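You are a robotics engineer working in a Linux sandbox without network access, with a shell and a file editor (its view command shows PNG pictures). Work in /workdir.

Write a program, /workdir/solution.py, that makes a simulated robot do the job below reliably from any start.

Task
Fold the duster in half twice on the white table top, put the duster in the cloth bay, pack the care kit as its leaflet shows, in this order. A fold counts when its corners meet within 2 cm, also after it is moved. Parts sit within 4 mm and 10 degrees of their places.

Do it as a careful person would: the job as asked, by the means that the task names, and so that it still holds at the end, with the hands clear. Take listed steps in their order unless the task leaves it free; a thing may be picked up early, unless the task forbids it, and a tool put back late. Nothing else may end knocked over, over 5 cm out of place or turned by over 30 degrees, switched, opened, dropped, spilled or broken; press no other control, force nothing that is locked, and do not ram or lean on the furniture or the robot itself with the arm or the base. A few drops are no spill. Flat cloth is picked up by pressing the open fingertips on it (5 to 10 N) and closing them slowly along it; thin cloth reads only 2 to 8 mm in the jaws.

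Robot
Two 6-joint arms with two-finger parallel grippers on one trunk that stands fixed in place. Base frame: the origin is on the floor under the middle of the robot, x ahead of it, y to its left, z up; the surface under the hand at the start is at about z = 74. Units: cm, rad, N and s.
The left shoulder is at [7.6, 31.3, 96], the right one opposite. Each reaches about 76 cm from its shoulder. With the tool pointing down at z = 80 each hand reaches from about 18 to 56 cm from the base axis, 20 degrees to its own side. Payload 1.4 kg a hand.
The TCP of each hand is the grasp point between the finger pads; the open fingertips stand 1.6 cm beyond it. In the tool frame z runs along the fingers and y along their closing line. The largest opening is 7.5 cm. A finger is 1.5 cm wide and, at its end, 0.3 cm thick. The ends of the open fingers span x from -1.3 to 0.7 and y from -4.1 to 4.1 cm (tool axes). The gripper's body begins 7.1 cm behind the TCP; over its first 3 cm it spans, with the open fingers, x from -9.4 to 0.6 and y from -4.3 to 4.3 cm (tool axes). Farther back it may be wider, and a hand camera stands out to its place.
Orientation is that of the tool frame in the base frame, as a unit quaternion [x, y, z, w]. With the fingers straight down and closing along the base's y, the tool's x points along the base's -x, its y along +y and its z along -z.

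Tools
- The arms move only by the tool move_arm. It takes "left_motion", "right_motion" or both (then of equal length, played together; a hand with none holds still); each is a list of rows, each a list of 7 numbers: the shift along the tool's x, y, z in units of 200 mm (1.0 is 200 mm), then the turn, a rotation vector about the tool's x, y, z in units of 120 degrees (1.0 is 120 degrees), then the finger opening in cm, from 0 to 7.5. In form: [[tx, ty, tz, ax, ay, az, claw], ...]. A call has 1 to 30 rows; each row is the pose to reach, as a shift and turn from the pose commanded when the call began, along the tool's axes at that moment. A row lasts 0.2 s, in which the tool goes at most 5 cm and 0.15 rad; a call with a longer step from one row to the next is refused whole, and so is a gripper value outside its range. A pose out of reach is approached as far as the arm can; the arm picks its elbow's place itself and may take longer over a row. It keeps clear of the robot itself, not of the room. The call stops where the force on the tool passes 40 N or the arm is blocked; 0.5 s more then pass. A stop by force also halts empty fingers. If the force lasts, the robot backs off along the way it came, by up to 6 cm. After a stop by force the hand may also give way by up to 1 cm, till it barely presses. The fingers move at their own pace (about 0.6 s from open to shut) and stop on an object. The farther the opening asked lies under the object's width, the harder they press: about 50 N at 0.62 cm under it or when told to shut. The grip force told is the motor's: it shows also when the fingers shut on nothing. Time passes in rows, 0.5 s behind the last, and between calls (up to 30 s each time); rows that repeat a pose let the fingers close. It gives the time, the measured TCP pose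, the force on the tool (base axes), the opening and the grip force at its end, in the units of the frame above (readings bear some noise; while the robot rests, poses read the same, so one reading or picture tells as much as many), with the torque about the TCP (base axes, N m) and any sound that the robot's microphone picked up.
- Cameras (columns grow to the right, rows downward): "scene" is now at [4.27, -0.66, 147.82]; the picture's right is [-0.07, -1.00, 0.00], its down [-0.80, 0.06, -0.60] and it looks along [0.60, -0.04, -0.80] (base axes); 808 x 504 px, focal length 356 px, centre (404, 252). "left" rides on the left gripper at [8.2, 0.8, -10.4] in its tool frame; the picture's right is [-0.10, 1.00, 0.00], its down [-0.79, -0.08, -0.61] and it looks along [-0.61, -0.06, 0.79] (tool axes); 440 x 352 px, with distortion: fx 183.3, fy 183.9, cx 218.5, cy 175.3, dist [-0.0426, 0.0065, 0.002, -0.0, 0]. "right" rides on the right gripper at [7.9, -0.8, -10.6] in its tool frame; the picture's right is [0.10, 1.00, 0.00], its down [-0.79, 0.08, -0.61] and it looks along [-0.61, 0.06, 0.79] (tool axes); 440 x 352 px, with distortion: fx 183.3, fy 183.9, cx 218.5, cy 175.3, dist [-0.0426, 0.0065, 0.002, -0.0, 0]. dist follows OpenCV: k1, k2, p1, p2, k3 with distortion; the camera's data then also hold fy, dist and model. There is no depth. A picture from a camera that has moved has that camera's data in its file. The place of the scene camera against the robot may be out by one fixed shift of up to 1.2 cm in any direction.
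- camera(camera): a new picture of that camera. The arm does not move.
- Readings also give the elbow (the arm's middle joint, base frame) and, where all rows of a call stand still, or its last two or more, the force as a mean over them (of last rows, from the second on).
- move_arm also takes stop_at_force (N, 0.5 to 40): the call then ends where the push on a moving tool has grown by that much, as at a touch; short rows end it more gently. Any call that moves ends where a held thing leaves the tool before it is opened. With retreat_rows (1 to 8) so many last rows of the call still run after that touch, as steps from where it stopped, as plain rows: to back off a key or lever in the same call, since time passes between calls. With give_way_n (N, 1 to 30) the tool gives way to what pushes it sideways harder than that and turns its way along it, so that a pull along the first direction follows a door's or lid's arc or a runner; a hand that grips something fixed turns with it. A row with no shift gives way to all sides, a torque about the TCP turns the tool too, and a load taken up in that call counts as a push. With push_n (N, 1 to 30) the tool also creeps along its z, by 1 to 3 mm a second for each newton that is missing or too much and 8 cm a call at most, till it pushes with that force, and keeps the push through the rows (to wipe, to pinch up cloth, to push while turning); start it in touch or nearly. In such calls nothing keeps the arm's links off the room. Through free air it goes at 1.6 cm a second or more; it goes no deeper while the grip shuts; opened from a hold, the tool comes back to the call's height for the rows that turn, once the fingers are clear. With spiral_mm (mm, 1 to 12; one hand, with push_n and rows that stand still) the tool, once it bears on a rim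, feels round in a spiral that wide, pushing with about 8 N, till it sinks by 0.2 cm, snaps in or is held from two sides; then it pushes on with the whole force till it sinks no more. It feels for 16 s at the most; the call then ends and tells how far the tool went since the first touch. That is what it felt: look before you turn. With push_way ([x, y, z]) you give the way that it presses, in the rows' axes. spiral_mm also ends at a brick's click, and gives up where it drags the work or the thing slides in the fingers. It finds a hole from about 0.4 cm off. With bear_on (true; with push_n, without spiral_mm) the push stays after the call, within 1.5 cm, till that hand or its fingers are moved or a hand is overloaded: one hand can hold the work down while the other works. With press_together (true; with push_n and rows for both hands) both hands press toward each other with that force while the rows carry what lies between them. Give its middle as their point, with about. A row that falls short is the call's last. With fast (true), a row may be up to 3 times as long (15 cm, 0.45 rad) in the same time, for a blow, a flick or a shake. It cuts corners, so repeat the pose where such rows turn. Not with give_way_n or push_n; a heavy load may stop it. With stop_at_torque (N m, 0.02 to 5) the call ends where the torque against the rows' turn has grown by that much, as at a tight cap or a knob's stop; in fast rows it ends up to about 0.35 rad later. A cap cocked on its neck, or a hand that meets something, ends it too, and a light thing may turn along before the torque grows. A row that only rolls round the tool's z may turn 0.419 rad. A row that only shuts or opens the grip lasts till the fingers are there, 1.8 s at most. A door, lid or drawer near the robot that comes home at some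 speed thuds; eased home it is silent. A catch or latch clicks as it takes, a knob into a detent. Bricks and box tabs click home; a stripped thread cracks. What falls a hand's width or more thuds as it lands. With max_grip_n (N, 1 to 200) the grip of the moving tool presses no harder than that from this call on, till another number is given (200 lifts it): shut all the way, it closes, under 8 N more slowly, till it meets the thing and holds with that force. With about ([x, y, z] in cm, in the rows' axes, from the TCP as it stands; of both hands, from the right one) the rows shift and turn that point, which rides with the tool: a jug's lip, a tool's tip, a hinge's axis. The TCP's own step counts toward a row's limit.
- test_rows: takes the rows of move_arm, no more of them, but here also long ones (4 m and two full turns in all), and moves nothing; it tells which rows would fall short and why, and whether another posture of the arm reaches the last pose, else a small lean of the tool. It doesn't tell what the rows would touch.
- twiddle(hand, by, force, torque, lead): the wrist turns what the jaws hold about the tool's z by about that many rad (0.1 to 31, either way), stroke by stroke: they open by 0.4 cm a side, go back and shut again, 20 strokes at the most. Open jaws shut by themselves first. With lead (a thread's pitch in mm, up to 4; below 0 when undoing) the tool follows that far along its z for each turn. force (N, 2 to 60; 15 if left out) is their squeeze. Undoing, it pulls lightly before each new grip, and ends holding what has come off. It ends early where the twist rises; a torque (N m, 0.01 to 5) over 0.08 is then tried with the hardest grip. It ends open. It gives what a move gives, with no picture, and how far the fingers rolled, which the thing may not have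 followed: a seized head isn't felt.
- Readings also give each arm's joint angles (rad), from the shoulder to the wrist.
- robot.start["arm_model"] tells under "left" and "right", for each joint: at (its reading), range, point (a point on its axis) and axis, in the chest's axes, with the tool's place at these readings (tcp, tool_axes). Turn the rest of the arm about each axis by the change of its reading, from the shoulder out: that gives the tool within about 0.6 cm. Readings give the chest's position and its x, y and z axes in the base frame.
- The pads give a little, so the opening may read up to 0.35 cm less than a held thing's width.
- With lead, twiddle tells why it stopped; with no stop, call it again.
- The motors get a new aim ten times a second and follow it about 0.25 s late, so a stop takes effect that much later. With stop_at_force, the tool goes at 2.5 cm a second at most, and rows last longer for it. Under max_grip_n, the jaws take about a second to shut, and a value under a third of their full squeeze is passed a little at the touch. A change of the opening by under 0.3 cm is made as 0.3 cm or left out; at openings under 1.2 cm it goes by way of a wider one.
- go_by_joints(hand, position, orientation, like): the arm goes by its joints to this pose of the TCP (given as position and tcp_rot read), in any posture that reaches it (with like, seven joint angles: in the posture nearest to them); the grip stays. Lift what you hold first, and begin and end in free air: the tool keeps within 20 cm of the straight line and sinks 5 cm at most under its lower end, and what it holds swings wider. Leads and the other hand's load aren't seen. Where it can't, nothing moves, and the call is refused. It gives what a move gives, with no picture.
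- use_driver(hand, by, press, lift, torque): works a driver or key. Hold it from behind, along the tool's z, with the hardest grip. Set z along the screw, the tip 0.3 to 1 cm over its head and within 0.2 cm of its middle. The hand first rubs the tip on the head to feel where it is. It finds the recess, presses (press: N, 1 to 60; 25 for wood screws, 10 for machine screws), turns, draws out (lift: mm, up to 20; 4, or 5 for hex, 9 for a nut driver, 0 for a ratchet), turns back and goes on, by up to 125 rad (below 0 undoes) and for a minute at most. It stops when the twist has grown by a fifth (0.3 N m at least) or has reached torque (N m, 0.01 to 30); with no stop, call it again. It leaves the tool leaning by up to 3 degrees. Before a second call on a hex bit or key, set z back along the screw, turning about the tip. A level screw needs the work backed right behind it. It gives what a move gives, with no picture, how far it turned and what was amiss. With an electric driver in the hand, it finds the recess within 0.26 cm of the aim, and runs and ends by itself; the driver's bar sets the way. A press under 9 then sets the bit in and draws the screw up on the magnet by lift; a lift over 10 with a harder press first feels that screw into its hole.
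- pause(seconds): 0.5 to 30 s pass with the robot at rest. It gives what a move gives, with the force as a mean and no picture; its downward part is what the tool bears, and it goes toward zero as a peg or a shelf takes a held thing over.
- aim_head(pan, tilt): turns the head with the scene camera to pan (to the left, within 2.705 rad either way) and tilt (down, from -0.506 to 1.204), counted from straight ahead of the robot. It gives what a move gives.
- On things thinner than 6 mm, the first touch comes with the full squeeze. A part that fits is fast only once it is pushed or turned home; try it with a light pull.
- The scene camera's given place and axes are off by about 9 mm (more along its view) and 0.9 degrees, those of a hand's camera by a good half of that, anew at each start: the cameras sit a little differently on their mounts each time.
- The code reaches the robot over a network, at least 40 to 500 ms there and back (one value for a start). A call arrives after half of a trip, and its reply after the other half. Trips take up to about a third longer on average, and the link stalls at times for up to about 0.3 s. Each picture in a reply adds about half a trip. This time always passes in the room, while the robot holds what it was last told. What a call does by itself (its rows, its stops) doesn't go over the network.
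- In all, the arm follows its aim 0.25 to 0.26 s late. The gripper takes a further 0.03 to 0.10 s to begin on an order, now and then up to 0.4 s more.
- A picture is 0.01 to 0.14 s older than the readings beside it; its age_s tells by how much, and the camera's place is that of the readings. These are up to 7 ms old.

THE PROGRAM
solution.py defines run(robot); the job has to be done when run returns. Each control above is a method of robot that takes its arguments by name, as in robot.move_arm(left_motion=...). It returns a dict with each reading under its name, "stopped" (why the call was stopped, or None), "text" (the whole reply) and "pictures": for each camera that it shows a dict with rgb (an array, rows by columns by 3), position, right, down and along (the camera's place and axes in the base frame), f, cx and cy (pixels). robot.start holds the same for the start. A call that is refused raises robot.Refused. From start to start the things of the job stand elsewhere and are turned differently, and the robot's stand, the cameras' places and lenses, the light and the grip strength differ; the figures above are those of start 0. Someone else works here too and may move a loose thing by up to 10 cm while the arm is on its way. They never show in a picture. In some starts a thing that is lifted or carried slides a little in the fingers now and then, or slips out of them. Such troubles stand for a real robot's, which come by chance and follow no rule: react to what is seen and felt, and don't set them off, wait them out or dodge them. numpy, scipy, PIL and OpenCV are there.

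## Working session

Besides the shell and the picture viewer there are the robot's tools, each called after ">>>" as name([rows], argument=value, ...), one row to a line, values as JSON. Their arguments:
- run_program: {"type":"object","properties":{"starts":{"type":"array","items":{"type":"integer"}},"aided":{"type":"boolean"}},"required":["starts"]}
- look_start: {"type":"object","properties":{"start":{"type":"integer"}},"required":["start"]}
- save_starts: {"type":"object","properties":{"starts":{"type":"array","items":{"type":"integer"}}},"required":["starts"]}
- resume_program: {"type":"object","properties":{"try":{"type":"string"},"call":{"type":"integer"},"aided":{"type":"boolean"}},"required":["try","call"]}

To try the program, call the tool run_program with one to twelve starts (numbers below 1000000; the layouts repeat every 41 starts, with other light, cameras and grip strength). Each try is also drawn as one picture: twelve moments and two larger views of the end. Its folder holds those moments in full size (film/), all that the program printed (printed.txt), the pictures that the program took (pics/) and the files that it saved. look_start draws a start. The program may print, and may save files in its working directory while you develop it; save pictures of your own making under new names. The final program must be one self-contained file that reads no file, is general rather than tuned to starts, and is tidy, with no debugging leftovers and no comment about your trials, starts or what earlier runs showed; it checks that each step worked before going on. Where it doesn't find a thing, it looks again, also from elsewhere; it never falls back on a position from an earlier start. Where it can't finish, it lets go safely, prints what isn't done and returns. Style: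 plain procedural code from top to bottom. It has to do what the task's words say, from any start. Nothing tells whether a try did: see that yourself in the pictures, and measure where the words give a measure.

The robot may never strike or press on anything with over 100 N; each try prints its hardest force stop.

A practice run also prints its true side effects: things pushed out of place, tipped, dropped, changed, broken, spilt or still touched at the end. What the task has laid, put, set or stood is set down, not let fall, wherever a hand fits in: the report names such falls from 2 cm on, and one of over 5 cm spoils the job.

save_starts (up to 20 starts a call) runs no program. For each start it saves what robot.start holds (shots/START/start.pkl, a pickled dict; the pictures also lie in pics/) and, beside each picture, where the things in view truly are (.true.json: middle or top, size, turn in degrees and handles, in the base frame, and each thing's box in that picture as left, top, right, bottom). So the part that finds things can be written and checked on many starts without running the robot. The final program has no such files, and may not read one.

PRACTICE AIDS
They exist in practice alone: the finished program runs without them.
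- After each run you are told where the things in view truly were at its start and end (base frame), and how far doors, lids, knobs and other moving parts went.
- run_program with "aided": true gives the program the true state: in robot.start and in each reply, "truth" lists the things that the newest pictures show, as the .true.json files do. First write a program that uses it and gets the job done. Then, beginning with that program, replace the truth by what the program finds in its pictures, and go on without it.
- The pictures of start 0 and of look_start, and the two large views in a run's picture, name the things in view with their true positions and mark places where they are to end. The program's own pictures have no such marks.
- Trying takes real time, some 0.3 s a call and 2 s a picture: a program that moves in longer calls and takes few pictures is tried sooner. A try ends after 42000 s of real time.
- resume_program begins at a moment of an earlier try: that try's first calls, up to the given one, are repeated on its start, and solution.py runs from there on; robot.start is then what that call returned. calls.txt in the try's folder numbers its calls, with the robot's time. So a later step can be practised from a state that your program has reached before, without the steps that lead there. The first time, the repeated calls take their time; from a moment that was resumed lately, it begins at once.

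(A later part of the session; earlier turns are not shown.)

```bash
cd /workdir/dev; cat a_core.py; cat dbg2.py dbg3.py dbg4.py
```

```text
"""Folds the duster twice, puts it in the cloth bay and packs the care kit."""
import math
import re

import cv2
import numpy as np
from scipy.optimize import linear_sum_assignment
from scipy.spatial import cKDTree
from scipy.spatial.transform import Rotation

# Lengths are in cm and angles in rad. Poses are (position, axes) in the base frame, corrected by the calibration.
TABLE_Z = 74.0
OPEN = 7.5
UP = np.array([0.0, 0.0, 1.0])
SIDE = {"left": 1.0, "right": -1.0}
TIP = np.array([0.0, 0.0, 1.6])
FINGERS_DOWN = np.diag([-1.0, 1.0, -1.0])

# The arms' build: a yaw joint on a column, three pitch joints, a side joint and a roll joint.
# The columns stand on a plate, given by its front left top corner.
BASE = {"left": np.array([6.0, 30.0, 96.0]), "right": np.array([6.0, -30.0, 96.0])}
PLATE = np.array([16.3, 46.0, 86.0])
WRIST_IN_TOOL = np.array([-4.4, 0.0, -16.64])
UPPER, FORE, WRIST_LINK, SHOULDER_OUT, FORE_BEND = 26.4, 25.22, 7.39, 2.0, 0.2404
LOW = np.array([-2.58, -1.53, 0.55, -1.535, -1.535, -2.059])
HIGH = np.array([2.58, 2.05, 3.054, 1.535, 1.535, 2.059])

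S = {}


class Failed(Exception):
    """A step could not be done."""


# ---------------------------------------------------------------- geometry

def rot(v):
    return cv2.Rodrigues(np.array(v, float))[0]


def rotvec(m):
    return Rotation.from_matrix(m).as_rotvec()


def norm(v):
    return float(np.linalg.norm(v))


def unit(v):
    v = np.asarray(v, float)
    return v / (np.linalg.norm(v, axis=-1, keepdims=True) + 1e-12)


def wrap(angle, period=2 * math.pi):
    return (angle + period / 2) % period - period / 2


def at(xy, z):
    return np.array([xy[0], xy[1], z], float)


def heading(angle):
    return np.array([math.cos(angle), math.sin(angle)])


def angle_of(v):
    return math.atan2(v[1], v[0])


def left_of(v):
    return np.array([-v[1], v[0]])


def chain(a, b):
    return a[0] + a[1] @ b[0], a[1] @ b[1]


def inverse(a):
    return -a[1].T @ a[0], a[1].T


def raised(pose, height):
    return pose[0] + UP * height, pose[1]


def turned(pose, angle):
    return pose[0], pose[1] @ rot([0, 0, angle])


def nudged(pose, change):
    return pose[0] + change[:3], rot(change[3:6]) @ pose[1]


def robust_fit(errors, x, spread, scales):
    """Finds the x near zero (within about spread) that makes most of the errors small; scales narrow down."""
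    x, spread = np.array(x, float), np.asarray(spread, float)
    for scale in scales:
        error = errors(x)
        slope = np.stack([(errors(x + 1e-5 * step) - error) / 1e-5 for step in np.eye(len(x))], 1)
        change = np.zeros(len(x))
        for _ in range(6):
            weighted = slope.T / (scale ** 2 + (error + slope @ change) ** 2)
            change = -np.linalg.solve(weighted @ slope + np.diag(spread ** -2), weighted @ error + x / spread ** 2)
        x += change
    return x


# ---------------------------------------------------------------- the arms' kinematics

def tool(yaw=0.0, pitch=0.0, roll=0.0):
    """Fingers down, then leaning towards the heading yaw by pitch; they close across that heading."""
    return rot([0, 0, yaw]) @ rot([0, -pitch, 0]) @ rot([roll, 0, 0]) @ FINGERS_DOWN


def bearing(hand, p):
    return angle_of(np.asarray(p, float)[:2] - BASE[hand][:2])


def wrist_axes(angles):
    return rot([0, angles[0] - math.pi, 0]) @ rot([angles[1], 0, 0]) @ FINGERS_DOWN @ rot([0, 0, angles[2]])


def wrist_angles(hand, p, R):
    local = rot([0, 0, -bearing(hand, p + R @ WRIST_IN_TOOL)]) @ R
    z = local[:, 2]
    link = unit([z[0], 0, z[2]])
    x = np.array([link[2], 0, -link[0]])
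    return np.array([math.atan2(link[0], link[2]) % (2 * math.pi), math.asin(np.clip(z[1], -1, 1)),
                     math.atan2(np.cross(x, local[:, 0]) @ z, x @ local[:, 0])])


def wrist_pose(hand, p, angles):
    local = wrist_axes(angles)
    across = -(local @ WRIST_IN_TOOL)[1] / max(norm((p - BASE[hand])[:2]), 1e-6)
    return rot([0, 0, bearing(hand, p) - math.asin(np.clip(across, -1, 1))]) @ local


def joints_for(hand, p, R):
    w = p + R @ WRIST_IN_TOOL - BASE[hand]
    aim, side, roll = wrist_angles(hand, p, R)
    out = norm(w[:2]) - WRIST_LINK * math.sin(aim) - SHOULDER_OUT
    high = w[2] - WRIST_LINK * math.cos(aim)
    bend = math.acos(np.clip((out ** 2 + high ** 2 - UPPER ** 2 - FORE ** 2) / (2 * UPPER * FORE), -1, 1))
    shoulder = math.atan2(out, high) - math.atan2(FORE * math.sin(bend), UPPER + FORE * math.cos(bend))
    elbow = bend + FORE_BEND
    return np.array([angle_of(w), shoulder, elbow, wrap(aim - shoulder - elbow), side, roll])


def pose_for(hand, q):
    links = ((UPPER, q[1]), (FORE, q[1] + q[2] - FORE_BEND), (WRIST_LINK, q[1] + q[2] + q[3]))
    wrist = [SHOULDER_OUT + sum(size * math.sin(a) for size, a in links), 0,
             sum(size * math.cos(a) for size, a in links)]
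    turn = rot([0, 0, q[0]])
    R = turn @ wrist_axes([q[1] + q[2] + q[3], q[4], q[5]])
    return BASE[hand] + turn @ wrist - R @ WRIST_IN_TOOL, R


def true_pose(hand, read):
    """Where the tool really is when the motors read this pose."""
    fix = S["fix"][hand]
    return chain(chain(fix["base"], pose_for(hand, joints_for(hand, *read) + fix["joints"])), fix["tool"])


def motor_joints(hand, p, R):
    fix = S["fix"][hand]
    return joints_for(hand, *chain(chain(inverse(fix["base"]), (p, R)), inverse(fix["tool"]))) - fix["joints"]


def margin(hand, p, R, joints=slice(6)):
    """How far the nearest joint is from its limit at this pose; below zero it is out of reach."""
    q = motor_joints(hand, p, R)
    return float(np.minimum(q - LOW, HIGH - q)[joints].min())


# ---------------------------------------------------------------- moving

def note(reply):
    S["last"] = reply
    for hand in SIDE:
        S["read"][hand] = (np.array(reply[hand + "_position"], float),
                           Rotation.from_quat(reply[hand + "_tcp_rot"]).as_matrix())
        S["pose"][hand] = true_pose(hand, S["read"][hand])
    return reply


def resync(*hands):
    """Takes the pose that a hand has reached as the one commanded."""
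    for hand in hands:
        S["sent"][hand], S["aim"][hand] = S["read"][hand], S["pose"][hand]


def other_hand(hand):
    return "left" if hand == "right" else "right"


def gap(hand):
    return S["last"][hand + "_finger_gap"]


def row_of(step, opening):
    return [float(v) for v in (*step[0] / 20, *rotvec(step[1]) / math.radians(120), opening)]


def play(frames, **options):
    """Runs rows given as {hand: (position, axes, opening)}; tells whether all of them ran in full."""
    frames = rows_through(frames)
    for first in range(0, len(frames), 30):
        chunk = frames[first:first + 30]
        motions, sent = {}, {}
        for hand in chunk[0]:
            motions[hand + "_motion"] = []
            for p, R, opening in (frame[hand] for frame in chunk):
                sent[hand] = pose_for(hand, motor_joints(hand, p, R))
                motions[hand + "_motion"].append(row_of(chain(inverse(S["sent"][hand]), sent[hand]), opening))
        reply = note(S["robot"].move_arm(**motions, **options))
        whole = not reply["stopped"] and "hand out of reach" not in reply["text"]
        for hand, (p, R, opening) in chunk[-1].items():
            S["grip"][hand], S["sent"][hand], S["aim"][hand] = opening, sent[hand], (p, R)
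            if not whole or "push_n" in options or norm(p - S["pose"][hand][0]) > 6:
                resync(hand)
        if not whole:
            print("   PLAY", reply["stopped"], [l for l in reply["text"].split("\n") if "out of reach" in l])  # DEV
            return False
    return True


def rows_through(frames, step=4.6):
    """Fills in rows between frames so that no hand passes the limits of a row."""
    last = {hand: S["aim"][hand] for hand in frames[0]}
    rows = []
    for frame in frames:
        turns = {hand: rotvec(last[hand][1].T @ frame[hand][1]) for hand in frame}
        count = max(1, *(math.ceil(max(norm(frame[hand][0] - last[hand][0]) / step, norm(turns[hand]) / 0.135))
                         for hand in frame))
        for share in np.arange(1, count + 1) / count:
            rows.append({hand: (last[hand][0] + (p - last[hand][0]) * share,
                                last[hand][1] @ rot(turns[hand] * share), opening)
                         for hand, (p, _, opening) in frame.items()})
        last = {hand: frame[hand][:2] for hand in frame}
    return rows


def reachable_pose(hand, p, angles):
    """The pose with these wrist angles, the fingers leaning outwards as much as the reach needs."""
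    for lean in np.arange(0, 1.5, 0.015):
        R = wrist_pose(hand, p, angles - [lean, 0, 0])
        if margin(hand, p, R, slice(1, 4)) > 0.04:
            return R
    return wrist_pose(hand, p, angles)


def frames_along(ways, step=4.0):
    """Frames that take each hand through its list of (position, axes); the hands pass their way points together."""
    last = {hand: (S["aim"][hand][0], wrist_angles(hand, *S["aim"][hand])) for hand in ways}
    frames = []
    for goals in zip(*ways.values()):
        goals = {hand: (p, wrist_angles(hand, p, R)) for hand, (p, R) in zip(ways, goals)}
        count = max(1, *(math.ceil(max(norm(p - last[hand][0]) / step, np.abs(a - last[hand][1]).max() / 0.115))
                         for hand, (p, a) in goals.items()))
        for share in np.arange(1, count + 1) / count:
            frame = {}
            for hand, (p, angles) in goals.items():
                p0, angles0 = last[hand]
                between = p0 + (p - p0) * share
                frame[hand] = (between, reachable_pose(hand, between, angles0 + (angles - angles0) * share),
                               S["grip"][hand])
            frames.append(frame)
        last = goals
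    return frames


def travel(ways, step=4.0, **options):
    return play(frames_along(ways, step), **options)


def accepted(ways):
    """Asks the robot whether the hands could take their ways, from the second pose on, without meeting the robot itself."""
    motions = {hand + "_motion": [row_of(chain(inverse(S["sent"][hand]), pose_for(hand, motor_joints(hand, *pose))),
                                         S["grip"][hand]) for pose in way] for hand, way in ways.items()}
    short = " ".join(re.findall(r"fall short: row ([\d, ]+)", S["robot"].test_rows(**motions)["text"]))
    return all(row == "1" for row in re.findall(r"\d+", short))


def has_room(hand, pose, spare=0.7):
    """Whether the hand keeps clear of the robot's own body at this pose, with some room to spare."""
    p, R = pose
    return p[0] > 30 or p[2] > 98 and abs(p[1]) > 50 or accepted({hand: [(p + [10, 0, 8], R), (p + [0, 0, 3], R), (p - [spare, 0, 0], R)]})


def with_room(hand, pose):
    """The same pose, moved as far ahead as it takes to clear the robot's own body."""
    return next(moved for moved in ((pose[0] + [ahead, 0, 0], pose[1]) for ahead in range(0, 32, 2))
                if has_room(hand, moved))


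def straight(hand, p, R=None, step=3.0, rest=0, **options):
    """Moves in a straight line without changing the lean for the sake of reach."""
    frame = {hand: (np.asarray(p, float), S["aim"][hand][1] if R is None else R, S["grip"][hand])}
    return play(rows_through([frame], step) + [frame] * rest, **options)


def set_grip(hands, openings, **options):
    return play([{hand: (*S["aim"][hand], opening) for hand in hands} for opening in openings], **options)


def park(*hands):
    """Lifts the hands and takes them to the sides, out of the scene camera's way."""
    ways = {}
    for hand in hands:
        p, R = S["aim"][hand]
        rest = (np.array([22.0, 52.0 * SIDE[hand], 100.0]), tool(0.9 * SIDE[hand], 0.1))
        if norm(p - rest[0]) > 3:
            up = with_room(hand, (at(p, max(p[2], 94.0)), R))
            ways[hand] = [up, (np.array([max(up[0][0], 30.0), up[0][1], up[0][2]]), R) if abs(p[1]) < 44 else up, rest]
    if ways and not travel(ways):
        for hand, way in ways.items():
            if not travel({hand: [(S["aim"][hand][0] + [6, 0, 3], S["aim"][hand][1]), way[-1]]}):
                regain_posture(hand, way[-1])


def regain_posture(hand, pose):
    """Takes an arm that is stuck, as with its elbow bent the wrong way, to this pose by its joints."""
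    q = motor_joints(hand, *pose)
    p, R = pose_for(hand, q)
    try:
        note(S["robot"].go_by_joints(hand=hand, position=p.tolist(), like=np.insert(q, 2, 0.0).tolist(),
                                     orientation=Rotation.from_matrix(R).as_quat().tolist()))
    except S["robot"].Refused as refusal:
        print("The arm cannot be moved by its joints:", refusal)
    resync(hand)


# ---------------------------------------------------------------- cameras

def camera_of(shot):
    axes = np.array([shot["right"], shot["down"], shot["along"]], float).T
    return {"pose": (np.array(shot["position"], float), Rotation.from_matrix(axes).as_matrix()),
            "f": np.array([shot["f"], shot.get("fy", shot["f"])], float),
            "c": np.array([shot["cx"], shot["cy"]], float),
            "dist": np.array(shot.get("dist", np.zeros(5)), float), "rgb": np.asarray(shot["rgb"], np.uint8)}


def raw_picture(name):
    reply = S["robot"].camera(camera=name)
    S["truth"] = {t["name"]: t for t in reply.get("truth", [])}  # DEV
    return dict(camera_of(reply["pictures"][name]), name=name, gap=gap(name) if name in SIDE else None)


def calibrated(cam):
    """The same picture with the camera's true pose; of a hand's camera also with the tool's pose at that moment."""
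    fix = S["fix"][cam["name"]]
    if cam["name"] == "scene":
        return dict(cam, pose=nudged(cam["pose"], fix))
    held_at = true_pose(cam["name"], chain(cam["pose"], inverse(fix["told mount"])))
    return dict(cam, pose=chain(held_at, fix["mount"]), tool=held_at)


def picture(name):
    return calibrated(raw_picture(name))


def distort(xy, k):
    x, y = xy[..., 0], xy[..., 1]
    r2 = np.minimum(x * x + y * y, 3.5)
    radial = 1 + r2 * (k[0] + r2 * (k[1] + r2 * k[4]))
    return np.stack([x * radial + 2 * k[2] * x * y + k[3] * (r2 + 2 * x * x),
                     y * radial + k[2] * (r2 + 2 * y * y) + 2 * k[3] * x * y], -1)


def project(cam, points):
    q = (np.asarray(points, float) - cam["pose"][0]) @ cam["pose"][1]
    return distort(q[..., :2] / np.maximum(q[..., 2:], 0.01), cam["dist"]) * cam["f"] + cam["c"]


def sights(cam, pixels):
    """The unit rays through these pixels in the camera's own axes."""
    seen = (np.asarray(pixels, float) - cam["c"]) / cam["f"]
    xy = seen.copy()
    for _ in range(8):
        xy += seen - distort(xy, cam["dist"])
    return unit(np.concatenate([xy, np.ones_like(xy[..., :1])], -1))


def on_plane(cam, pixels, z):
    p, R = cam["pose"]
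    rays = sights(cam, pixels) @ R.T
    return p + rays * ((z - p[2]) / np.minimum(rays[..., 2], -1e-3))[..., None]


def sample(image, pixels, outside=None):
    """The image's values at these pixels; beyond its border outside, or else the border's."""
    pixels = np.clip(pixels, -1e4, 1e4).astype(np.float32)
    flat = pixels.reshape(-1, 2)
    padded = np.zeros((-(-len(flat) // 256) * 256, 2), np.float32)
    padded[:len(flat)] = flat
    border = cv2.BORDER_REPLICATE if outside is None else cv2.BORDER_CONSTANT
    values = cv2.remap(image, padded.reshape(-1, 256, 2), None, cv2.INTER_LINEAR, borderMode=border,
                       borderValue=[outside or 0] * 4)
    return values.reshape(-1, *image.shape[2:])[:len(flat)].reshape(pixels.shape[:-1] + image.shape[2:])


import pickle, builtins
_LOGF=open('log.txt','w')
def print(*a):
    builtins.print('%6.1f'%S.get('last',{}).get('time',0),*a,file=_LOGF); _LOGF.flush()
np.set_printoptions(suppress=True,precision=2,linewidth=200)
d=math.radians
_N=[0]
TN={'pot':'touch up pot','tin':'green beeswax tin','bottle':'worktop oil bottle','cork':'cork block',**{c:c+' filler stick' for c in ("black", "brown", "yellow", "white")}}
def tr():
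    t=S.get('truth',{}).get('duster')
    return t and (t['own_corners'],t['lies_open'],t['top_z'])
def keep(cam,tag,pts=(),shapes=(),k=1):
    _N[0]+=1
    im=cv2.resize(cam['rgb'][:,:,::-1],None,fx=k,fy=k,interpolation=cv2.INTER_CUBIC).copy()
    for p in pts:
        u=(project(cam,p)+.5)*k-.5; cv2.drawMarker(im,(int(round(u[0])),int(round(u[1]))),(255,0,0),cv2.MARKER_CROSS,9,1)
    for sh,pose in shapes:
        _,px,_,ok=edges_seen(sh,cam,pose[0][None],pose[1])
        for u in (px[ok]+.5)*k-.5: cv2.circle(im,(int(round(u[0])),int(round(u[1]))),0,(255,255,0),-1)
    cv2.imwrite(f's{_N[0]:03d}_{tag}.png',im if cam['name']=='scene' else im[::-1,::-1])
def snap(name='scene',tag=''):
    c=picture(name); keep(c,name+tag); print('snap',_N[0],name,tag,tr()); return c
def st(h,tag=''):
    l=S['last']; print(tag,h,'p',S['pose'][h][0],'aim',S['aim'][h][0],'F',l[h+'_ft_force'],'T',l[h+'_wrist_torque'],'gap',l[h+'_finger_gap'],l[h+'_gripper_force'],l['stopped'])
def top(tag='',cam=None,pts=(),k=7,c=None):
    cam=cam or picture('scene'); _N[0]+=1
    c=c if c is not None else S['zone']['middle']
    x1,y1=c[0]+25,c[1]+25
    X,Y=np.meshgrid(x1-np.arange(50*k)/k,y1-np.arange(50*k)/k,indexing='ij')
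    im=sample(cam['rgb'],project(cam,np.stack([X,Y,0*X+74.2],-1)))[:,:,::-1].copy()
    t=S['truth'].get('duster')
    if t:
        for i,q in enumerate(t['own_corners']): cv2.putText(im,str(i),(int((y1-q[1])*k)-4,int((x1-q[0])*k)+4),0,0.5,(255,0,0),1)
    for q in pts: cv2.drawMarker(im,(int((y1-q[1])*k),int((x1-q[0])*k)),(0,160,0),cv2.MARKER_CROSS,9,1)
    cv2.imwrite(f's{_N[0]:03d}_{tag}.png',im)
    print('top',_N[0],tag,tr())
    return cam
def dist():
    if not tr(): return
    C=np.array(tr()[0]); print('   dist',[round(norm(C[i]-C[j]),1) for i,j in((0,1),(1,2),(2,3),(3,0),(0,2),(1,3))])
def dump(tag):
    pickle.dump({k:v for k,v in S.items() if k not in('robot','last')},open(f'state_{tag}.pkl','wb'))

def top(tag='',cam=None,outline=None,k=6,c=None,pts=()):
    cam=cam or picture('scene'); _N[0]+=1
    c=c if c is not None else S['zone']+[14,0]
    x1,y1=c[0]+24,c[1]+25
    X,Y=np.meshgrid(x1-np.arange(48*k)/k,y1-np.arange(50*k)/k,indexing='ij')
    im=sample(cam['rgb'],project(cam,np.stack([X,Y,0*X+74.2],-1)))[:,:,::-1].copy()
    px=lambda q:(int((y1-q[1])*k),int((x1-q[0])*k))
    t=S['truth'].get('duster'); off=gauge()
    if t:
        for i,q in enumerate(t['own_corners']):
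            u=px(np.array(q[:2])+off); cv2.putText(im,str(i),(u[0]-4,u[1]+4),0,0.45,(255,0,0),1)
    if outline is not None:
        for q in corners_of(outline):
            if q['flaw']<1.5: cv2.line(im,px(q['tip']-q['inward']*2.5),px(q['tip']-q['inward']*1),(0,160,0) if q['flaw']<1 else (0,0,255),2)
    for q in pts: cv2.drawMarker(im,px(q),(0,160,0),cv2.MARKER_CROSS,9,1)
    cv2.imwrite(f's{_N[0]:03d}_T{tag}.png',im)
    print('top',_N[0],tag,tr(),'area',outline is not None and round(area_of(outline)), dists())
    return cam
def gauge():
    t=S['truth'].get('care kit caddy')
    if t and 'gauge' not in S: S['gauge']=S['caddy'][0][:2]-t['centre'][:2]
    return S.get('gauge',np.zeros(2))
def dists():
    if not tr(): return
    C=np.array(tr()[0]); return [round(norm(C[i]-C[j]),1) for i,j in((0,1),(1,2),(2,3),(3,0),(0,2),(1,3))]
def near_corner(p):
    if not tr(): return
    E=np.array(tr()[0])[:,:2]+gauge()-p; i=int(np.linalg.norm(E,axis=1).argmin()); return i,E[i].round(1)
def resume(robot,run,tag):
    begin(robot); keepers={k:S[k] for k in('robot','last')}
    S.update(pickle.load(open(f'/workdir/runs/{run}/state_{tag}.pkl','rb'))); S.update(keepers); note(robot.start)
def mark(tag):
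    note(S['robot'].pause(seconds=0.5)); dump(tag); print('MARK',tag)
def watch(hand, tag):
    keep(look(hand), hand + '_' + tag.replace(' ', '')); print(tag, tr(), dists(), gap(hand), 'tip', tip_of(hand))
def pairs(ahead):
    if not tr(): return
    C=np.array(tr()[0]); A=np.array([[*ahead,0],[*left_of(ahead),0],[0,0,1]]); m=C.mean(0); m[2]=74
    return 'in frame', ((C-m)@A.T).round(1).tolist()
def variant():
    import os
    for k in range(1000):
        try: os.mkdir(f'/tmp/variant/{k}'); return k
        except FileExistsError: pass
def set_layers(outline):
    if not tr(): return
    C=np.array(tr()[0]); o=np.argsort(C[:,0]); far,near=list(o[2:]),list(o[:2])
    mate={f:next((n for n in near if (n-f)%2),near[0]) for f in far}
    far.sort(key=lambda f:C[f,2]+C[mate[f],2])
    S['layers']=[far[0],far[1],mate[far[1]],mate[far[0]]]
def layers(ahead):
    if not tr() or 'layers' not in S: return
    S['truth']={t['name']:t for t in S['last'].get('truth',[])} if S['last'].get('truth') and 0 else S['truth']
    C=np.array(tr()[0])[S['layers']]; A=np.array([[*ahead,0],[*left_of(ahead),0],[0,0,1]])
    return ' '.join('(%.1f %.1f %.1f)'%tuple(v) for v in ((C-at(C[0],74))@A.T)[1:])+' max %.1f'%max(dists())
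def sample_view(view,tag,ahead):
    _N[0]+=1
    pickle.dump(dict(view={k:view[k] for k in('pose','f','c','dist','rgb','name','gap','tool')},truth=tr(),gauge=gauge(),
        S={k:v for k,v in S.items() if k in('fix','own gripper','caddy','table','parts','layers','open corner','zone','far')}),open(f'v{_N[0]:03d}_{tag}.pkl','wb'))
    keep(view,tag); print(tag.upper(),layers(ahead))
def strip_err(ahead):
    if not tr(): return
    C=np.array(tr()[0]); A=np.array([[*ahead,0],[*left_of(ahead),0],[0,0,1]]); Q=(C-C.mean(0))@A.T
    o=np.argsort(-Q[:,1]); out=[]
    for pair in (o[:2],o[2:]):
        b,t=sorted(pair,key=lambda i:C[i,2]); out.append('(%.1f %.1f %.1f)'%tuple(Q[t]-Q[b]))
    return ' '.join(out)
def side_view(hand,corner,ahead,yaw,pitch,tag):
    S['grip'][hand]=OPEN
    R=tool(yaw,pitch); cam=R@np.array([8.0,0,-12.1])
    ok=travel({hand:[holding(hand,corner+heading(yaw)*(1.5),2.6,R)]})
    view=look(hand); S['far']=(corner,ahead); sample_view(view,tag,ahead)
def samples1(end,ahead):
    S.pop('layers',None); S['ahead']=ahead
    watch('left','released'); watch('right','released'); print('FOLDED',strip_err(ahead))
def samples2(end,ahead,width):
    S['ahead']=ahead
    watch('left','released'); print('RELEASED',layers(ahead))
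def ironed(hand,tip,outward):
    play([{hand:(S['aim'][hand][0]-at(outward*3.0,0),S['aim'][hand][1],OPEN)}]*4)
    view=look(hand); S['far']=(tip,outward); sample_view(view,('one' if S['folds']==1 else 'two')+hand,S['ahead'])
    print('IRONED',hand,strip_err(S['ahead']) if S['folds']==1 else layers(S['ahead']), 'moved', near_corner(tip))

def uvz(p):
    O, U = S['frame']
    q = np.atleast_2d(p) - at(O, 74)
    return np.stack([q[:, :2] @ U, q[:, :2] @ -left_of(U), q[:, 2]], 1).round(1).tolist()

def state(tag):
    if not tr(): return
    C = np.array(tr()[0])[S['layers']] + at(gauge(), 0)
    print(tag, uvz(C), 'L', uvz(tip_of('left')), gap('left'), 'max', max(dists()))

def set_layers(U):
    C = np.array(tr()[0]); o = np.argsort(C[:, :2] @ U); far, near = list(o[2:]), list(o[:2])
    mate = {f: next((n for n in near if (n - f) % 2), near[0]) for f in far}
    far.sort(key=lambda f: C[f, 2] + C[mate[f], 2])
    S['layers'] = [far[0], far[1], mate[far[1]], mate[far[0]]]

def samples2(tag, O=None, U=None):
    keep(look('left'), 'f2' + tag)
    if O is not None:
        S['frame'] = (O, U); set_layers(U)
    state(tag.upper())
    O, U = S['frame']; V = -left_of(U)
    if tag == 'released' and tr() and max(dists()) > 5 and np.array(tr()[0])[S['layers'][3], 2] > 75.2:
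        R = tool(angle_of(-U), -0.15)
        S['grip']['left'] = OPEN
        travel({'left': [holding('left', O + u * U + 8.5 * V, z, R) for u, z in ((12, 7), (-1, 7), (-1, 2.8))]}, 3)
        travel({'left': [holding('left', O + u * U + 8.5 * V, z, R) for u, z in ((3, 2.2), (9, 2.0))]}, 1.0)
        keep(look('left'), 'f2sweep'); state('SWEEP')
        travel({'left': [holding('left', O + u * U + 8.5 * V, z, R) for u, z in ((15, 2.0), (16, 5))]}, 1.0)
        keep(look('left'), 'f2swept'); state('SWEPT')

def packet_views(outline):
    middle, diagonal = diagonal_of(outline)
    U = heading(S['open corner'] + math.pi / 4); V = -left_of(U); S['far'] = (middle, diagonal, outline)
    S['grip']['left'] = OPEN
    for k, (tag, u, v, z, yaw, pitch) in enumerate((('pktop', 3, 0, 6.5, 0, 0.15), ('pklow', 3.5, 1, 2.8, 0, 0.45), ('pkcorner', 5.4, 5.4, 3, -0.785, 0.15))):
        pose = holding('left', middle + u * U + v * V, z, tool(angle_of(-U) + yaw, pitch))
        if clearance(placed(hand_points(OPEN), pose), obstacles(('duster',))) > 0.5:
            travel({'left': [pose]}) if k else go_over('left', pose)
            sample_view(look('left'), tag, U)
    withdraw(['left'])

def samples1(end, ahead):
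    S.pop('layers', None); S['ahead'] = ahead; S['far'] = (end, ahead)
    S['grip'].update(left=OPEN, right=OPEN)
    travel(facing(end, ahead, 25, [(2, 4.0)] * 2))
    for hand in SIDE: sample_view(look(hand), 'one' + hand, ahead)
    print('FOLDED', strip_err(ahead))
```

```bash
cd /workdir/runs; ls | awk -F_ '{print $1}' | uniq -c | awk '$1>2' | tr '\n' ' '; echo; grep -h -E "HALF|FOLDED|REJECTED" 07[3-9]*/log.txt /dev/null -H | cut -c1-200 | head -60
```

```text
      3 005       3 010       5 014       6 016       4 020       4 022       4 024       7 025       8 026      10 042      12 050      12 073      12 076      12 077      12 080      12 082      12 124 
073_start0/log.txt: 481.3 REJECTED 1 [7.8, 26.0, 11.4, 29.0, 32.8, 24.3]
073_start10/log.txt: 724.2 REJECTED 1 [10.2, 29.5, 12.1, 27.3, 31.1, 29.8]
073_start2/log.txt: 637.9 REJECTED 1 [29.0, 4.4, 28.8, 2.4, 31.1, 26.6]
073_start5/log.txt: 507.2 REJECTED 2 [1.5, 5.0, 2.4, 2.8, 5.2, 2.8]
073_start7/log.txt: 487.6 REJECTED 1 [29.2, 3.8, 29.3, 2.3, 30.3, 28.6]
073_start8/log.txt: 454.3 REJECTED 1 [3.8, 29.1, 1.6, 28.0, 26.9, 30.2]
076_start9/log.txt: 453.9 REJECTED 2 [4.0, 4.1, 1.5, 2.0, 2.0, 4.7]
077_start10/log.txt:1183.3 REJECTED 2 [8.9, 13.2, 4.2, 0.7, 4.9, 9.5]
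077_start11/log.txt: 715.2 REJECTED 1 [12.3, 5.4, 3.4, 8.8, 11.5, 4.3]
077_start19/log.txt: 439.2 REJECTED 1 [16.1, 12.2, 6.6, 5.6, 12.1, 13.1]
077_start19/log.txt: 795.2 REJECTED 1 [3.7, 26.9, 1.8, 28.7, 29.6, 26.2]
077_start22/log.txt:1205.3 REJECTED 1 [1.8, 29.0, 6.5, 27.6, 27.2, 29.1]
077_start26/log.txt: 822.1 REJECTED 1 [4.9, 11.1, 3.4, 8.5, 6.4, 13.0]
077_start26/log.txt:1175.4 REJECTED 1 [28.3, 2.8, 29.5, 0.7, 29.9, 27.8]
077_start3/log.txt: 582.6 REJECTED 2 [12.2, 12.3, 3.9, 1.0, 2.9, 12.3]
077_start8/log.txt: 430.2 REJECTED 2 [8.3, 9.2, 2.1, 0.7, 2.8, 8.1]
079_start19/log.txt: 417.3 FOLDED (-2.5 -1.7 0.4) (-4.1 -0.7 1.3)
079_start19/log.txt: 432.9 REJECTED 1 [28.5, 4.4, 27.4, 3.0, 29.3, 27.1]
```

```bash
cd /workdir/dev; awk '/^def first_fold/,/^def turn_strip/' e_cloth_v7.py | head -70; cat s2.py sel.py zz.py
```

```text
def first_fold(corners):
    """Lifts the flat duster along its middle line, draws it taut and turns it in the air. Then lays it down to the
    right, as a strip that points ahead. Tells whether the hands could reach it."""
    holds = {hand: middle_hold(hand, corners[hand]) for hand in SIDE}
    if not fit_together(holds):
        return False
    holds = take_up(holds, GATHER, exact=True)
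    middle, across = (holds["left"]["spot"] + holds["right"]["spot"]) / 2, holds["left"]["spot"] - holds["right"]["spot"]
    span, way = norm(across), heading(STRIP_HEADING - math.pi / 2)
    turn = STRIP_HEADING - angle_of(across)
    graze = S["graze"]  # DEV
    hang = np.array([S["zone"][0] + CLOTH / 2 + 4, max(-4.0, S["table"][1] + 1)]) - way * (HALF_HANGS + graze)

    def ways(stations):
        return {hand: [holding(hand, spot + side * span / 2 * heading(angle_of(across) + share * turn), height,
                               rot(at(left_of(way) * trail, 0)) @ tool(angle_of(across) + share * turn, holds[hand]["pitch"]))
                       for spot, height, share, trail in stations] for hand, side in SIDE.items()}

    carry_cloth(ways([(middle, 5, 0, 0), (middle, HALF_HANGS + 2.5, 0, 0)]), 2.0)
    for _ in range(6):
        print("   span %.2f %.2f" % (span, norm(tip_of("left") - tip_of("right"))))  # DEV
        if span - norm(tip_of("left") - tip_of("right")) > 0.7:
            break
        span += 0.7
        carry_cloth(ways([(middle, HALF_HANGS + 2.5, 0, 0)]))
    carry_cloth(ways([(middle + share * (hang - middle), HALF_HANGS + 2.5, share, 0) for share in np.linspace(0.1, 1, 10)]
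                     + [(hang, HALF_HANGS + 1.5, 1, 0)] * 4), 2.0)
    for hand in SIDE: watch(hand, "hang")  # DEV
    # The lower edges first only graze the table, so that they trail and do not tuck under.
    stations = ((graze, HALF_HANGS - 1.3, 0), (graze + HALF_HANGS - 3.5, 2.2, 0.6), (graze + HALF_HANGS, 1.2, 0.6))
    carry_cloth(ways([(hang + way * gone, height, 1, trail) for gone, height, trail in stations]), 1.5)
    for hand in SIDE: watch(hand, "down")  # DEV
    slip_off(way, *SIDE)
    return True


def facing(end, ahead, span, stations):
    """The ways of both hands, facing each other across a strip that runs ahead to end, through stations: how far
    short of that end, how high, and how much the fingers trail."""
    along = left_of(ahead)
    return {hand: [holding(hand, end + side * span / 2 * along - short * ahead, height,
                           rot(at(along * trail, 0)) @ tool(angle_of(-side * along), CLOSE_PITCH), ahead)
                   for short, height, trail in stations] for hand, side in SIDE.items()}


def end_corners(end, outward, width):
    """By hand, the corners of a strip's end as they should be."""
    along = left_of(outward) * np.sign(outward[0])
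    return {hand: {"tip": end + side * width / 2 * along, "inward": unit(-outward - side * along)} for hand, side in SIDE.items()}


def smooth(end, ahead, span):
    """Strokes along just over the folded duster towards its open end; that drives a wave out of the top layer."""
    travel(facing(end, ahead, span, [(4, 5, TRAIL), (10.5, 4.5, TRAIL)]))
    set_grip(SIDE, [0.0] * 2)
    for hand in SIDE: watch(hand, "before")  # DEV
    sag = {hand: 0.0 for hand in SIDE}
    for short, height in ((10.5, 1.6), (9.5, 1.0), (7, STROKE), (4, STROKE), (1, STROKE), (-1.5, STROKE), (-2.5, 5)):
        ways = facing(end, ahead, span, [(short, 0, TRAIL)])
        for hand, (pose,) in ways.items():
            sag[hand] = max(sag[hand] - 0.1, (S["aim"][hand][0] - S["pose"][hand][0])[2])
            lowest = min(placed(finger_points(0, side), pose)[:, 2].min() for side in (1, -1))
            ways[hand] = [raised(pose, TABLE_Z + height + sag[hand] - lowest)]
        travel(ways, 1.0)
        print("   stroke", short, [min(placed(finger_points(0, s), S["pose"][h])[:, 2].min() for s in (1, -1)).round(2) for h in SIDE])  # DEV
    for hand in SIDE: watch(hand, "after")  # DEV


def second_fold(outline):
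    """Folds the strip into a square: scoops up its near end, draws the strip into reach, and lays that end on the far
"""s2.py run_glob: compact story of each start"""
import sys,glob,re
for d in sorted(glob.glob('/workdir/runs/'+sys.argv[1])):
    L=open(d+'/log.txt').read().split('\n'); out=d.split('start')[-1]+':'
    for l in L:
        m=re.search(r'top (\d+) loop .*?\]\], ([\d.]+), ([\d.]+)\) area (\d+) \[(.*)\]',l)
        if m: out+=' %s=%d'%(m[1],float(m[2])*100); D=sorted(map(float,m[5].split(',')))
        m=re.search(r' (TURN|ENDS|TRAIL|EDGE|FLAT|LOST|REJECTED|FAILED|UNFOLD|FAR)',l)
        if m: out+={'TURN':' U','ENDS':' N','TRAIL':' T','EDGE':' E','FLAT':' F','UNFOLD':' unf','FAR':' f','LOST':' lost','REJECTED':' rej(%.1f %.1f %.1f)'%(D[0],D[1],D[-1]),'FAILED':' FAILED'}[m[1]]
        if ' FOLDED' in l: out+=' FOLDED'+l.split('FOLDED')[1]
        if ' IRONED right' in l: out+=' IRON'+l.split('right')[1].split('moved')[0]
        if ' SCOOP' in l: out+=' SCOOP(%s %s)'%tuple(l.split('SCOOP')[1].split()[:2])
        if ' RELEASED' in l: out+=' REL'+l.split('max')[-1]
        if ' STRIP' in l: out+=' STRIP(%.1f %.1f)'%(D[0],D[1])
        if ' PACKET' in l: out+=' PACKET(%.1f)'%D[-1]
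        if ' BAY' in l: out+=' BAY(%.1f)'%D[-1]
        if 'PLAY' in l and not out.endswith('!'): out+=' '+('slip' if 'left the tool' in l else 'arm' if 'other arm' in l else 'body' if 'body' in l else '?')+'!'
    print(out)
"""sel.py regex size run_dir...: montage of the debug pictures whose names match; one row per run."""
import sys,glob,cv2,numpy as np,os,re
rx,H=re.compile(sys.argv[1]),int(sys.argv[2]); rows=[]
for a in sys.argv[3:]:
    d,*r=a.split(':'); lo,hi=map(int,r) if r else (0,999)
    for dd in sorted(glob.glob('/workdir/runs/'+d)):
        cur=[]
        for f in sorted(glob.glob(dd+'/s[0-9]*.png')):
            b=os.path.basename(f)
            if not (lo<=int(b[1:4])<=hi and rx.search(b)): continue
            im=cv2.imread(f)
            if im.shape[:2]==(352,440) and not os.environ.get('FULL'): im=im[70:330,80:360]
            im=cv2.resize(im,(im.shape[1]*H//im.shape[0],H),interpolation=cv2.INTER_AREA)
            cv2.putText(im,('' if cur else dd.split('start')[-1]+': ')+b[1:-4].lstrip('0'),(2,12),0,0.42,(0,0,255),1)
            if cur and sum(c.shape[1] for c in cur)+im.shape[1]>int(os.environ.get('W',2000)): rows.append(np.hstack(cur)); cur=[]
            cur.append(im)
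        if cur: rows.append(np.hstack(cur))
W=max(r.shape[1] for r in rows)
cv2.imwrite('/tmp/m.png',np.vstack([np.pad(r,((0,0),(0,W-r.shape[1]),(0,0))) for r in rows]))
"""zz.py run regex [x0 y0 x1 y1 k cols]: zoomed crops of hand pictures"""
import sys,glob,cv2,numpy as np,os,re
a=sys.argv; x0,y0,x1,y1,k,cols=[int(v) for v in a[3:9]] if len(a)>3 else (140,150,300,290,3,4)
ims=[]
for d in a[1].split(','):
  for f in sorted(glob.glob('/workdir/runs/'+d+'*/s[0-9]*.png')):
    b=os.path.basename(f)
    if re.search(a[2],b):
        im=cv2.imread(f)
        if im.shape[:2]!=(352,440): continue
        im=cv2.resize(im[y0:y1,x0:x1],None,fx=k,fy=k,interpolation=cv2.INTER_CUBIC)
        im=np.uint8(255*(im/255.)**0.7)
        cv2.putText(im,f.split('/')[-2].replace('_start','/')+' '+b[1:-4].lstrip('0'),(2,14),0,0.5,(0,0,255),1); ims.append(im)
ims+=[ims[0]*0]*(-len(ims)%cols)
cv2.imwrite('/tmp/m.png',np.vstack([np.hstack(ims[i:i+cols]) for i in range(0,len(ims),cols)]))
```

```bash
cd /workdir/dev; python3 s2.py '077*' | cut -c1-700; ls ../runs/077_start3/ | grep '^s' | sed 's/s[0-9]*_//' | sort | uniq -c
```

```text
0: 10=23 T 12=24 N 14=47 U body! 17=70 U 20=75 E 23=88 F ?! 30=51 STRIP(0.3 1.0) REL 2.5 44=28 PACKET(2.6) 50=27 BAY(3.1) 53=27 T 55=22 N slip! 57=22 T slip! 59=26 N 61=45 U arm! 64=59 N 66=54 U arm! 69=70 E 72=78 U arm! lost 74=78 U 77=77 U arm! 80=87 E 83=86 F
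10: 12=21 T 14=32 N slip! 16=43 U 19=41 N 21=53 E 24=51 U 27=55 U 30=72 U 33=62 E 36=85 E 39=83 F 42=92 F ?! 49=53 STRIP(1.8 6.4) REL 13.0 63=28 rej(0.7 4.2 13.2) T 65=32 N 67=61 E 70=85 E 73=89 E
11: 12=22 T slip! 14=28 N 16=45 U slip! 19=40 U slip! 22=63 U arm! 25=60 N 27=77 F 30=84 N 32=79 F slip! 39=50 STRIP(1.5 1.6) lost 46=28 rej(3.4 4.3 12.3) T 48=26 N 50=27 T 52=54 N 54=45 U slip! 57=69 N 59=47 U slip! 62=42 N slip! 64=41 U 67=35 T slip! 69=33 N 71=40 T
19: 12=21 T 14=27 N slip! 16=40 U slip! 19=71 E 22=97 F 29=51 STRIP(1.4 3.4) lost 36=35 rej(5.6 6.6 16.1) T 38=28 N 40=44 U 43=78 U 46=56 N 48=80 F 51=76 E 54=80 F 61=51 rej(1.8 3.7 29.6) U lost 64=51 N 66=48 U 69=44 N slip! 71=61 N slip! 73=64 U 76=51 U 79=49 N arm! 81=64 N 83=60 N 85=61 U arm!
21: slip! 16=22 T 18=36 N 20=43 N lost 22=43 U lost 25=43 N lost 27=43 N lost 29=43 N lost 31=43 N lost 33=43 U 36=36 T ?! 38=37 N 40=59 N arm! 42=70 U 45=67 N 47=55 U 50=56 U 53=70 E U 56=47 E 59=47 N 61=44 U 64=67 U 67=80 F U 70=70 N
22: 12=22 T 14=37 N slip! 16=42 U arm! 19=40 T 21=28 N 23=44 U 26=65 N 28=69 U arm! lost arm! 30=69 U 33=62 E U 36=53 E slip! 39=63 U arm! 42=67 U 45=72 E U 48=55 U slip! 51=61 U slip! 54=51 U 57=49 E N 59=84 E 62=97 F 69=51 rej(1.8 6.5 29.1) N 71=63 E U
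24: 12=20 T 14=37 N slip! 16=45 T 18=42 U 21=42 N 23=46 U 26=54 E 29=82 F 36=52 STRIP(0.4 0.8) REL 4.3 50=27 PACKET(3.5) 56=27 BAY(3.2) 59=27 T 61=24 N 63=23 T 65=20 N 67=31 T 69=34 N slip! 71=37 T 73=27 N 75=28 T 77=24 N arm! 79=25 T 81=28 N slip! 83=34 T 85=28 N
25: 14=21 T 16=28 N slip! 18=30 T 20=40 N slip! 22=54 U 25=35 T 27=35 N 29=51 U 32=69 U body! 35=54 U 38=69 U arm! lost ?! 40=69 U 43=70 U body! 46=81 U 49=74 E 52=82 E 55=92 U arm! 58=75 U arm! 61=59 U arm! 64=61 E 67=79 E 70=89 E 73=92 U arm! lost
26: 10=25 T slip! 12=38 U slip! 15=39 T 17=39 U 20=60 U arm! 23=56 U 26=62 N slip! 28=96 E 31=83 N 33=56 U 36=54 U 39=64 E 42=83 F 49=53 STRIP(2.0 4.1) lost 56=30 rej(3.4 4.9 13.0) T 58=34 N 60=33 T 62=28 N 64=46 U 67=73 E 70=96 F 77=50 rej(0.7 2.8 29.9) U lost 80=50 U lost 83=50 U
3: 10=23 T 12=30 N 14=39 T 16=35 N slip! 18=48 U 21=77 U 24=77 F 27=97 F 34=52 STRIP(1.9 3.0) REL 13.3 48=28 rej(1.0 2.9 12.3) T slip! 50=20 T 52=32 N slip! 54=34 T 56=35 N 58=48 U 61=44 U 64=38 T 66=25 N 68=24 T 70=28 N 72=33 T slip! 74=31 N 76=28 T
5: 6=21 T 8=38 N 10=43 U slip! 13=78 U 16=64 E U 19=69 E 22=89 F 29=52 STRIP(1.5 3.9) lost 32=52 STRIP(1.5 3.9) lost 35=52 STRIP(1.5 3.9) lost 38=52 STRIP(1.5 3.9) lost 41=52 STRIP(1.5 3.9) lost 44=52 STRIP(1.5 3.9) lost 47=52 STRIP(1.5 3.9) lost 50=52 STRIP(1.5 3.9) lost 53=52 STRIP(1.5 3.9) lost 56=52 STRIP(1.5 3.9) lost 59=52 STRIP(1.5 3.9) lost 62=52 STRIP(1.5 3.9) lost 65=52 STRIP(1.5 3.9) lost 68=52 STRIP(1.5 3.9) lost 71=52 STRIP(1.5 3.9) lost 74=52 STRIP(1.5 3.9) lost 77=52 STRIP(1.5 3.9) lost 80=52 STRIP(1.5 3.9) lost 83=52 STRIP(1.5 3.9) lost 86=52 STRIP(1.5 3.9) lost 89=52 STRIP(1.5 3.9) lost 92=52 STRIP(1.5 3.9) lost 95=52 STRIP(1.5 3.9) lost
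8: 12=25 T 14=33 N 16=62 U 19=75 E 22=87 F 29=51 STRIP(1.2 4.7) REL 8.8 43=26 rej(0.7 2.1 9.2) T 45=36 N slip! 47=45 U slip! 50=77 U arm! 53=47 N 55=63 U arm! lost 57=63 U arm! lost ?! 59=63 U arm! lost 61=63 U arm! lost ?! 63=63 U arm! lost ?! 65=63 U arm! lost ?! 67=63 U arm! lost ?! 69=63 U arm! lost 71=63 U arm! lost ?! 73=63 U arm! lost ?! 75=63 U arm! lost ?! 77=63 U arm! lost 79=63 U 82=44 U slip! 85=30 T 87=30 N slip! 89=56 U slip! 92=65 N slip! 94=75 E
      7 Tends.png
     23 Tloop.png
      1 Tstart.png
      9 Ttrail.png
      4 Tturn.png
      2 bottle_look.png
      1 left_after.png
      1 left_before.png
      7 left_corner.png
      2 left_down.png
      1 left_got.png
      1 left_hang.png
      1 left_released.png
      1 right_after.png
      1 right_before.png
      5 right_corner.png
      2 right_down.png
      1 right_got.png
      1 right_hang.png
      1 solution.py
      1 state_flat24.pkl
      1 state_flat27.pkl
      1 state_strip34.pkl
      2 tin_look.png
      2 white_look.png
      2 yellow_look.png
```

```bash
cd /workdir/dev; grep -h -B14 "FOLDED" ../runs/082*/log.txt | grep -E "edge|FOLDED" | cut -c1-150; grep -n -A22 "^def closing" e_cloth_v9.py; grep -n "^OUTSIDE\|^DEPTH\|^INSET\|^TRAIL" e_cloth_v9.py
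```

```text
 432.2    edge 29.24 span 26.92 True 0.2 0.2
 453.6 FOLDED (-0.2 -0.0 1.0) (-0.1 -0.1 0.1)
 590.0    edge 29.60 span 26.47 True 0.21 0.17
 609.1 FOLDED (-5.4 0.7 2.7) (-4.9 1.8 0.3)
 449.1    edge 29.21 span 27.22 True 0.18 0.18
 468.4 FOLDED (-0.4 0.1 1.2) (-0.3 -0.0 0.9)
 360.3    edge 28.74 span 27.39 True 0.17 0.15
 392.5 FOLDED (1.0 -0.6 0.1) (-0.7 0.3 0.4)
 488.8    edge 29.37 span 26.14 True 0.16 0.19
 509.2 FOLDED (-1.1 -1.6 0.8) (-1.5 -3.5 0.0)
 571.5 FOLDED (-0.6 -1.0 1.8) (0.6 -0.3 0.9)
 673.7    edge 29.02 span 26.22 True 0.16 0.16
 694.5 FOLDED (-0.4 -1.0 0.7) (-0.4 0.1 1.9)
 377.1    edge 28.97 span 26.76 True 0.18 0.2
 410.9 FOLDED (0.0 -0.1 0.5) (-0.4 0.2 0.6)
 439.9    edge 29.30 span 26.76 True 0.17 0.17
 458.4 FOLDED (-0.4 0.4 0.2) (-0.2 -0.3 0.0)
295:def closing(hand, inward, openings):
296-    """The hand's poses while its fingers close, the one on the inward side keeping its place."""
297-    p, R = S["aim"][hand]
298-    inner = R[:, 1] * np.sign(R[:2, 1] @ inward) / 2 * S.get("share", 0)
299-    return [(p + inner * (openings[0] - now) - UP * 0.04 * (k + 1), R, float(now)) for k, now in enumerate(openings)]
300-
301-
302-def pinch(holds, opening, force):
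303-    """Pinches up the cloth as planned and lifts it a little."""
304-    poses = {hand: hold["pose"] for hand, hold in holds.items()}
305-    if not play(rows_through([{hand: (*raised(pose, up), opening) for hand, pose in poses.items()} for up in (3.0, 1.2, 0.8)], 3.0)):
306-        raise LostHold
307-    behind = {hand: np.clip(S["aim"][hand][0] - S["pose"][hand][0], -0.8, 0.8) for hand in poses}
308-    play([{hand: (p + behind[hand] * [1, 1, 0.5] + UP * 0.5, R, opening) for hand, (p, R) in poses.items()}] * 2)
309-    bear_evenly(poses, opening, force)
310-    down = {hand: tip_of(hand) - placed(TIP, pose) for hand, pose in poses.items()}  # DEV
311-    for _ in range(3):
312-        opening = min(opening, max(map(gap, poses)))
313-        openings = [opening] + list(np.arange(opening - 0.4, 0.5, -0.4)) + [0] * 2
314-        rows = [closing(hand, holds[hand]["inward"], openings) for hand in poses]
315-        if press([dict(zip(poses, frame)) for frame in zip(*rows)], force):
316-            break
317-    S["grip"].update({hand: 0 for hand in poses})
131:OUTSIDE, DEPTH = 1.2, 4.0
133:INSET, SAFE_INSET = 1.4, 2.1
137:TRAIL, HELD = 0.65, 2.6
```

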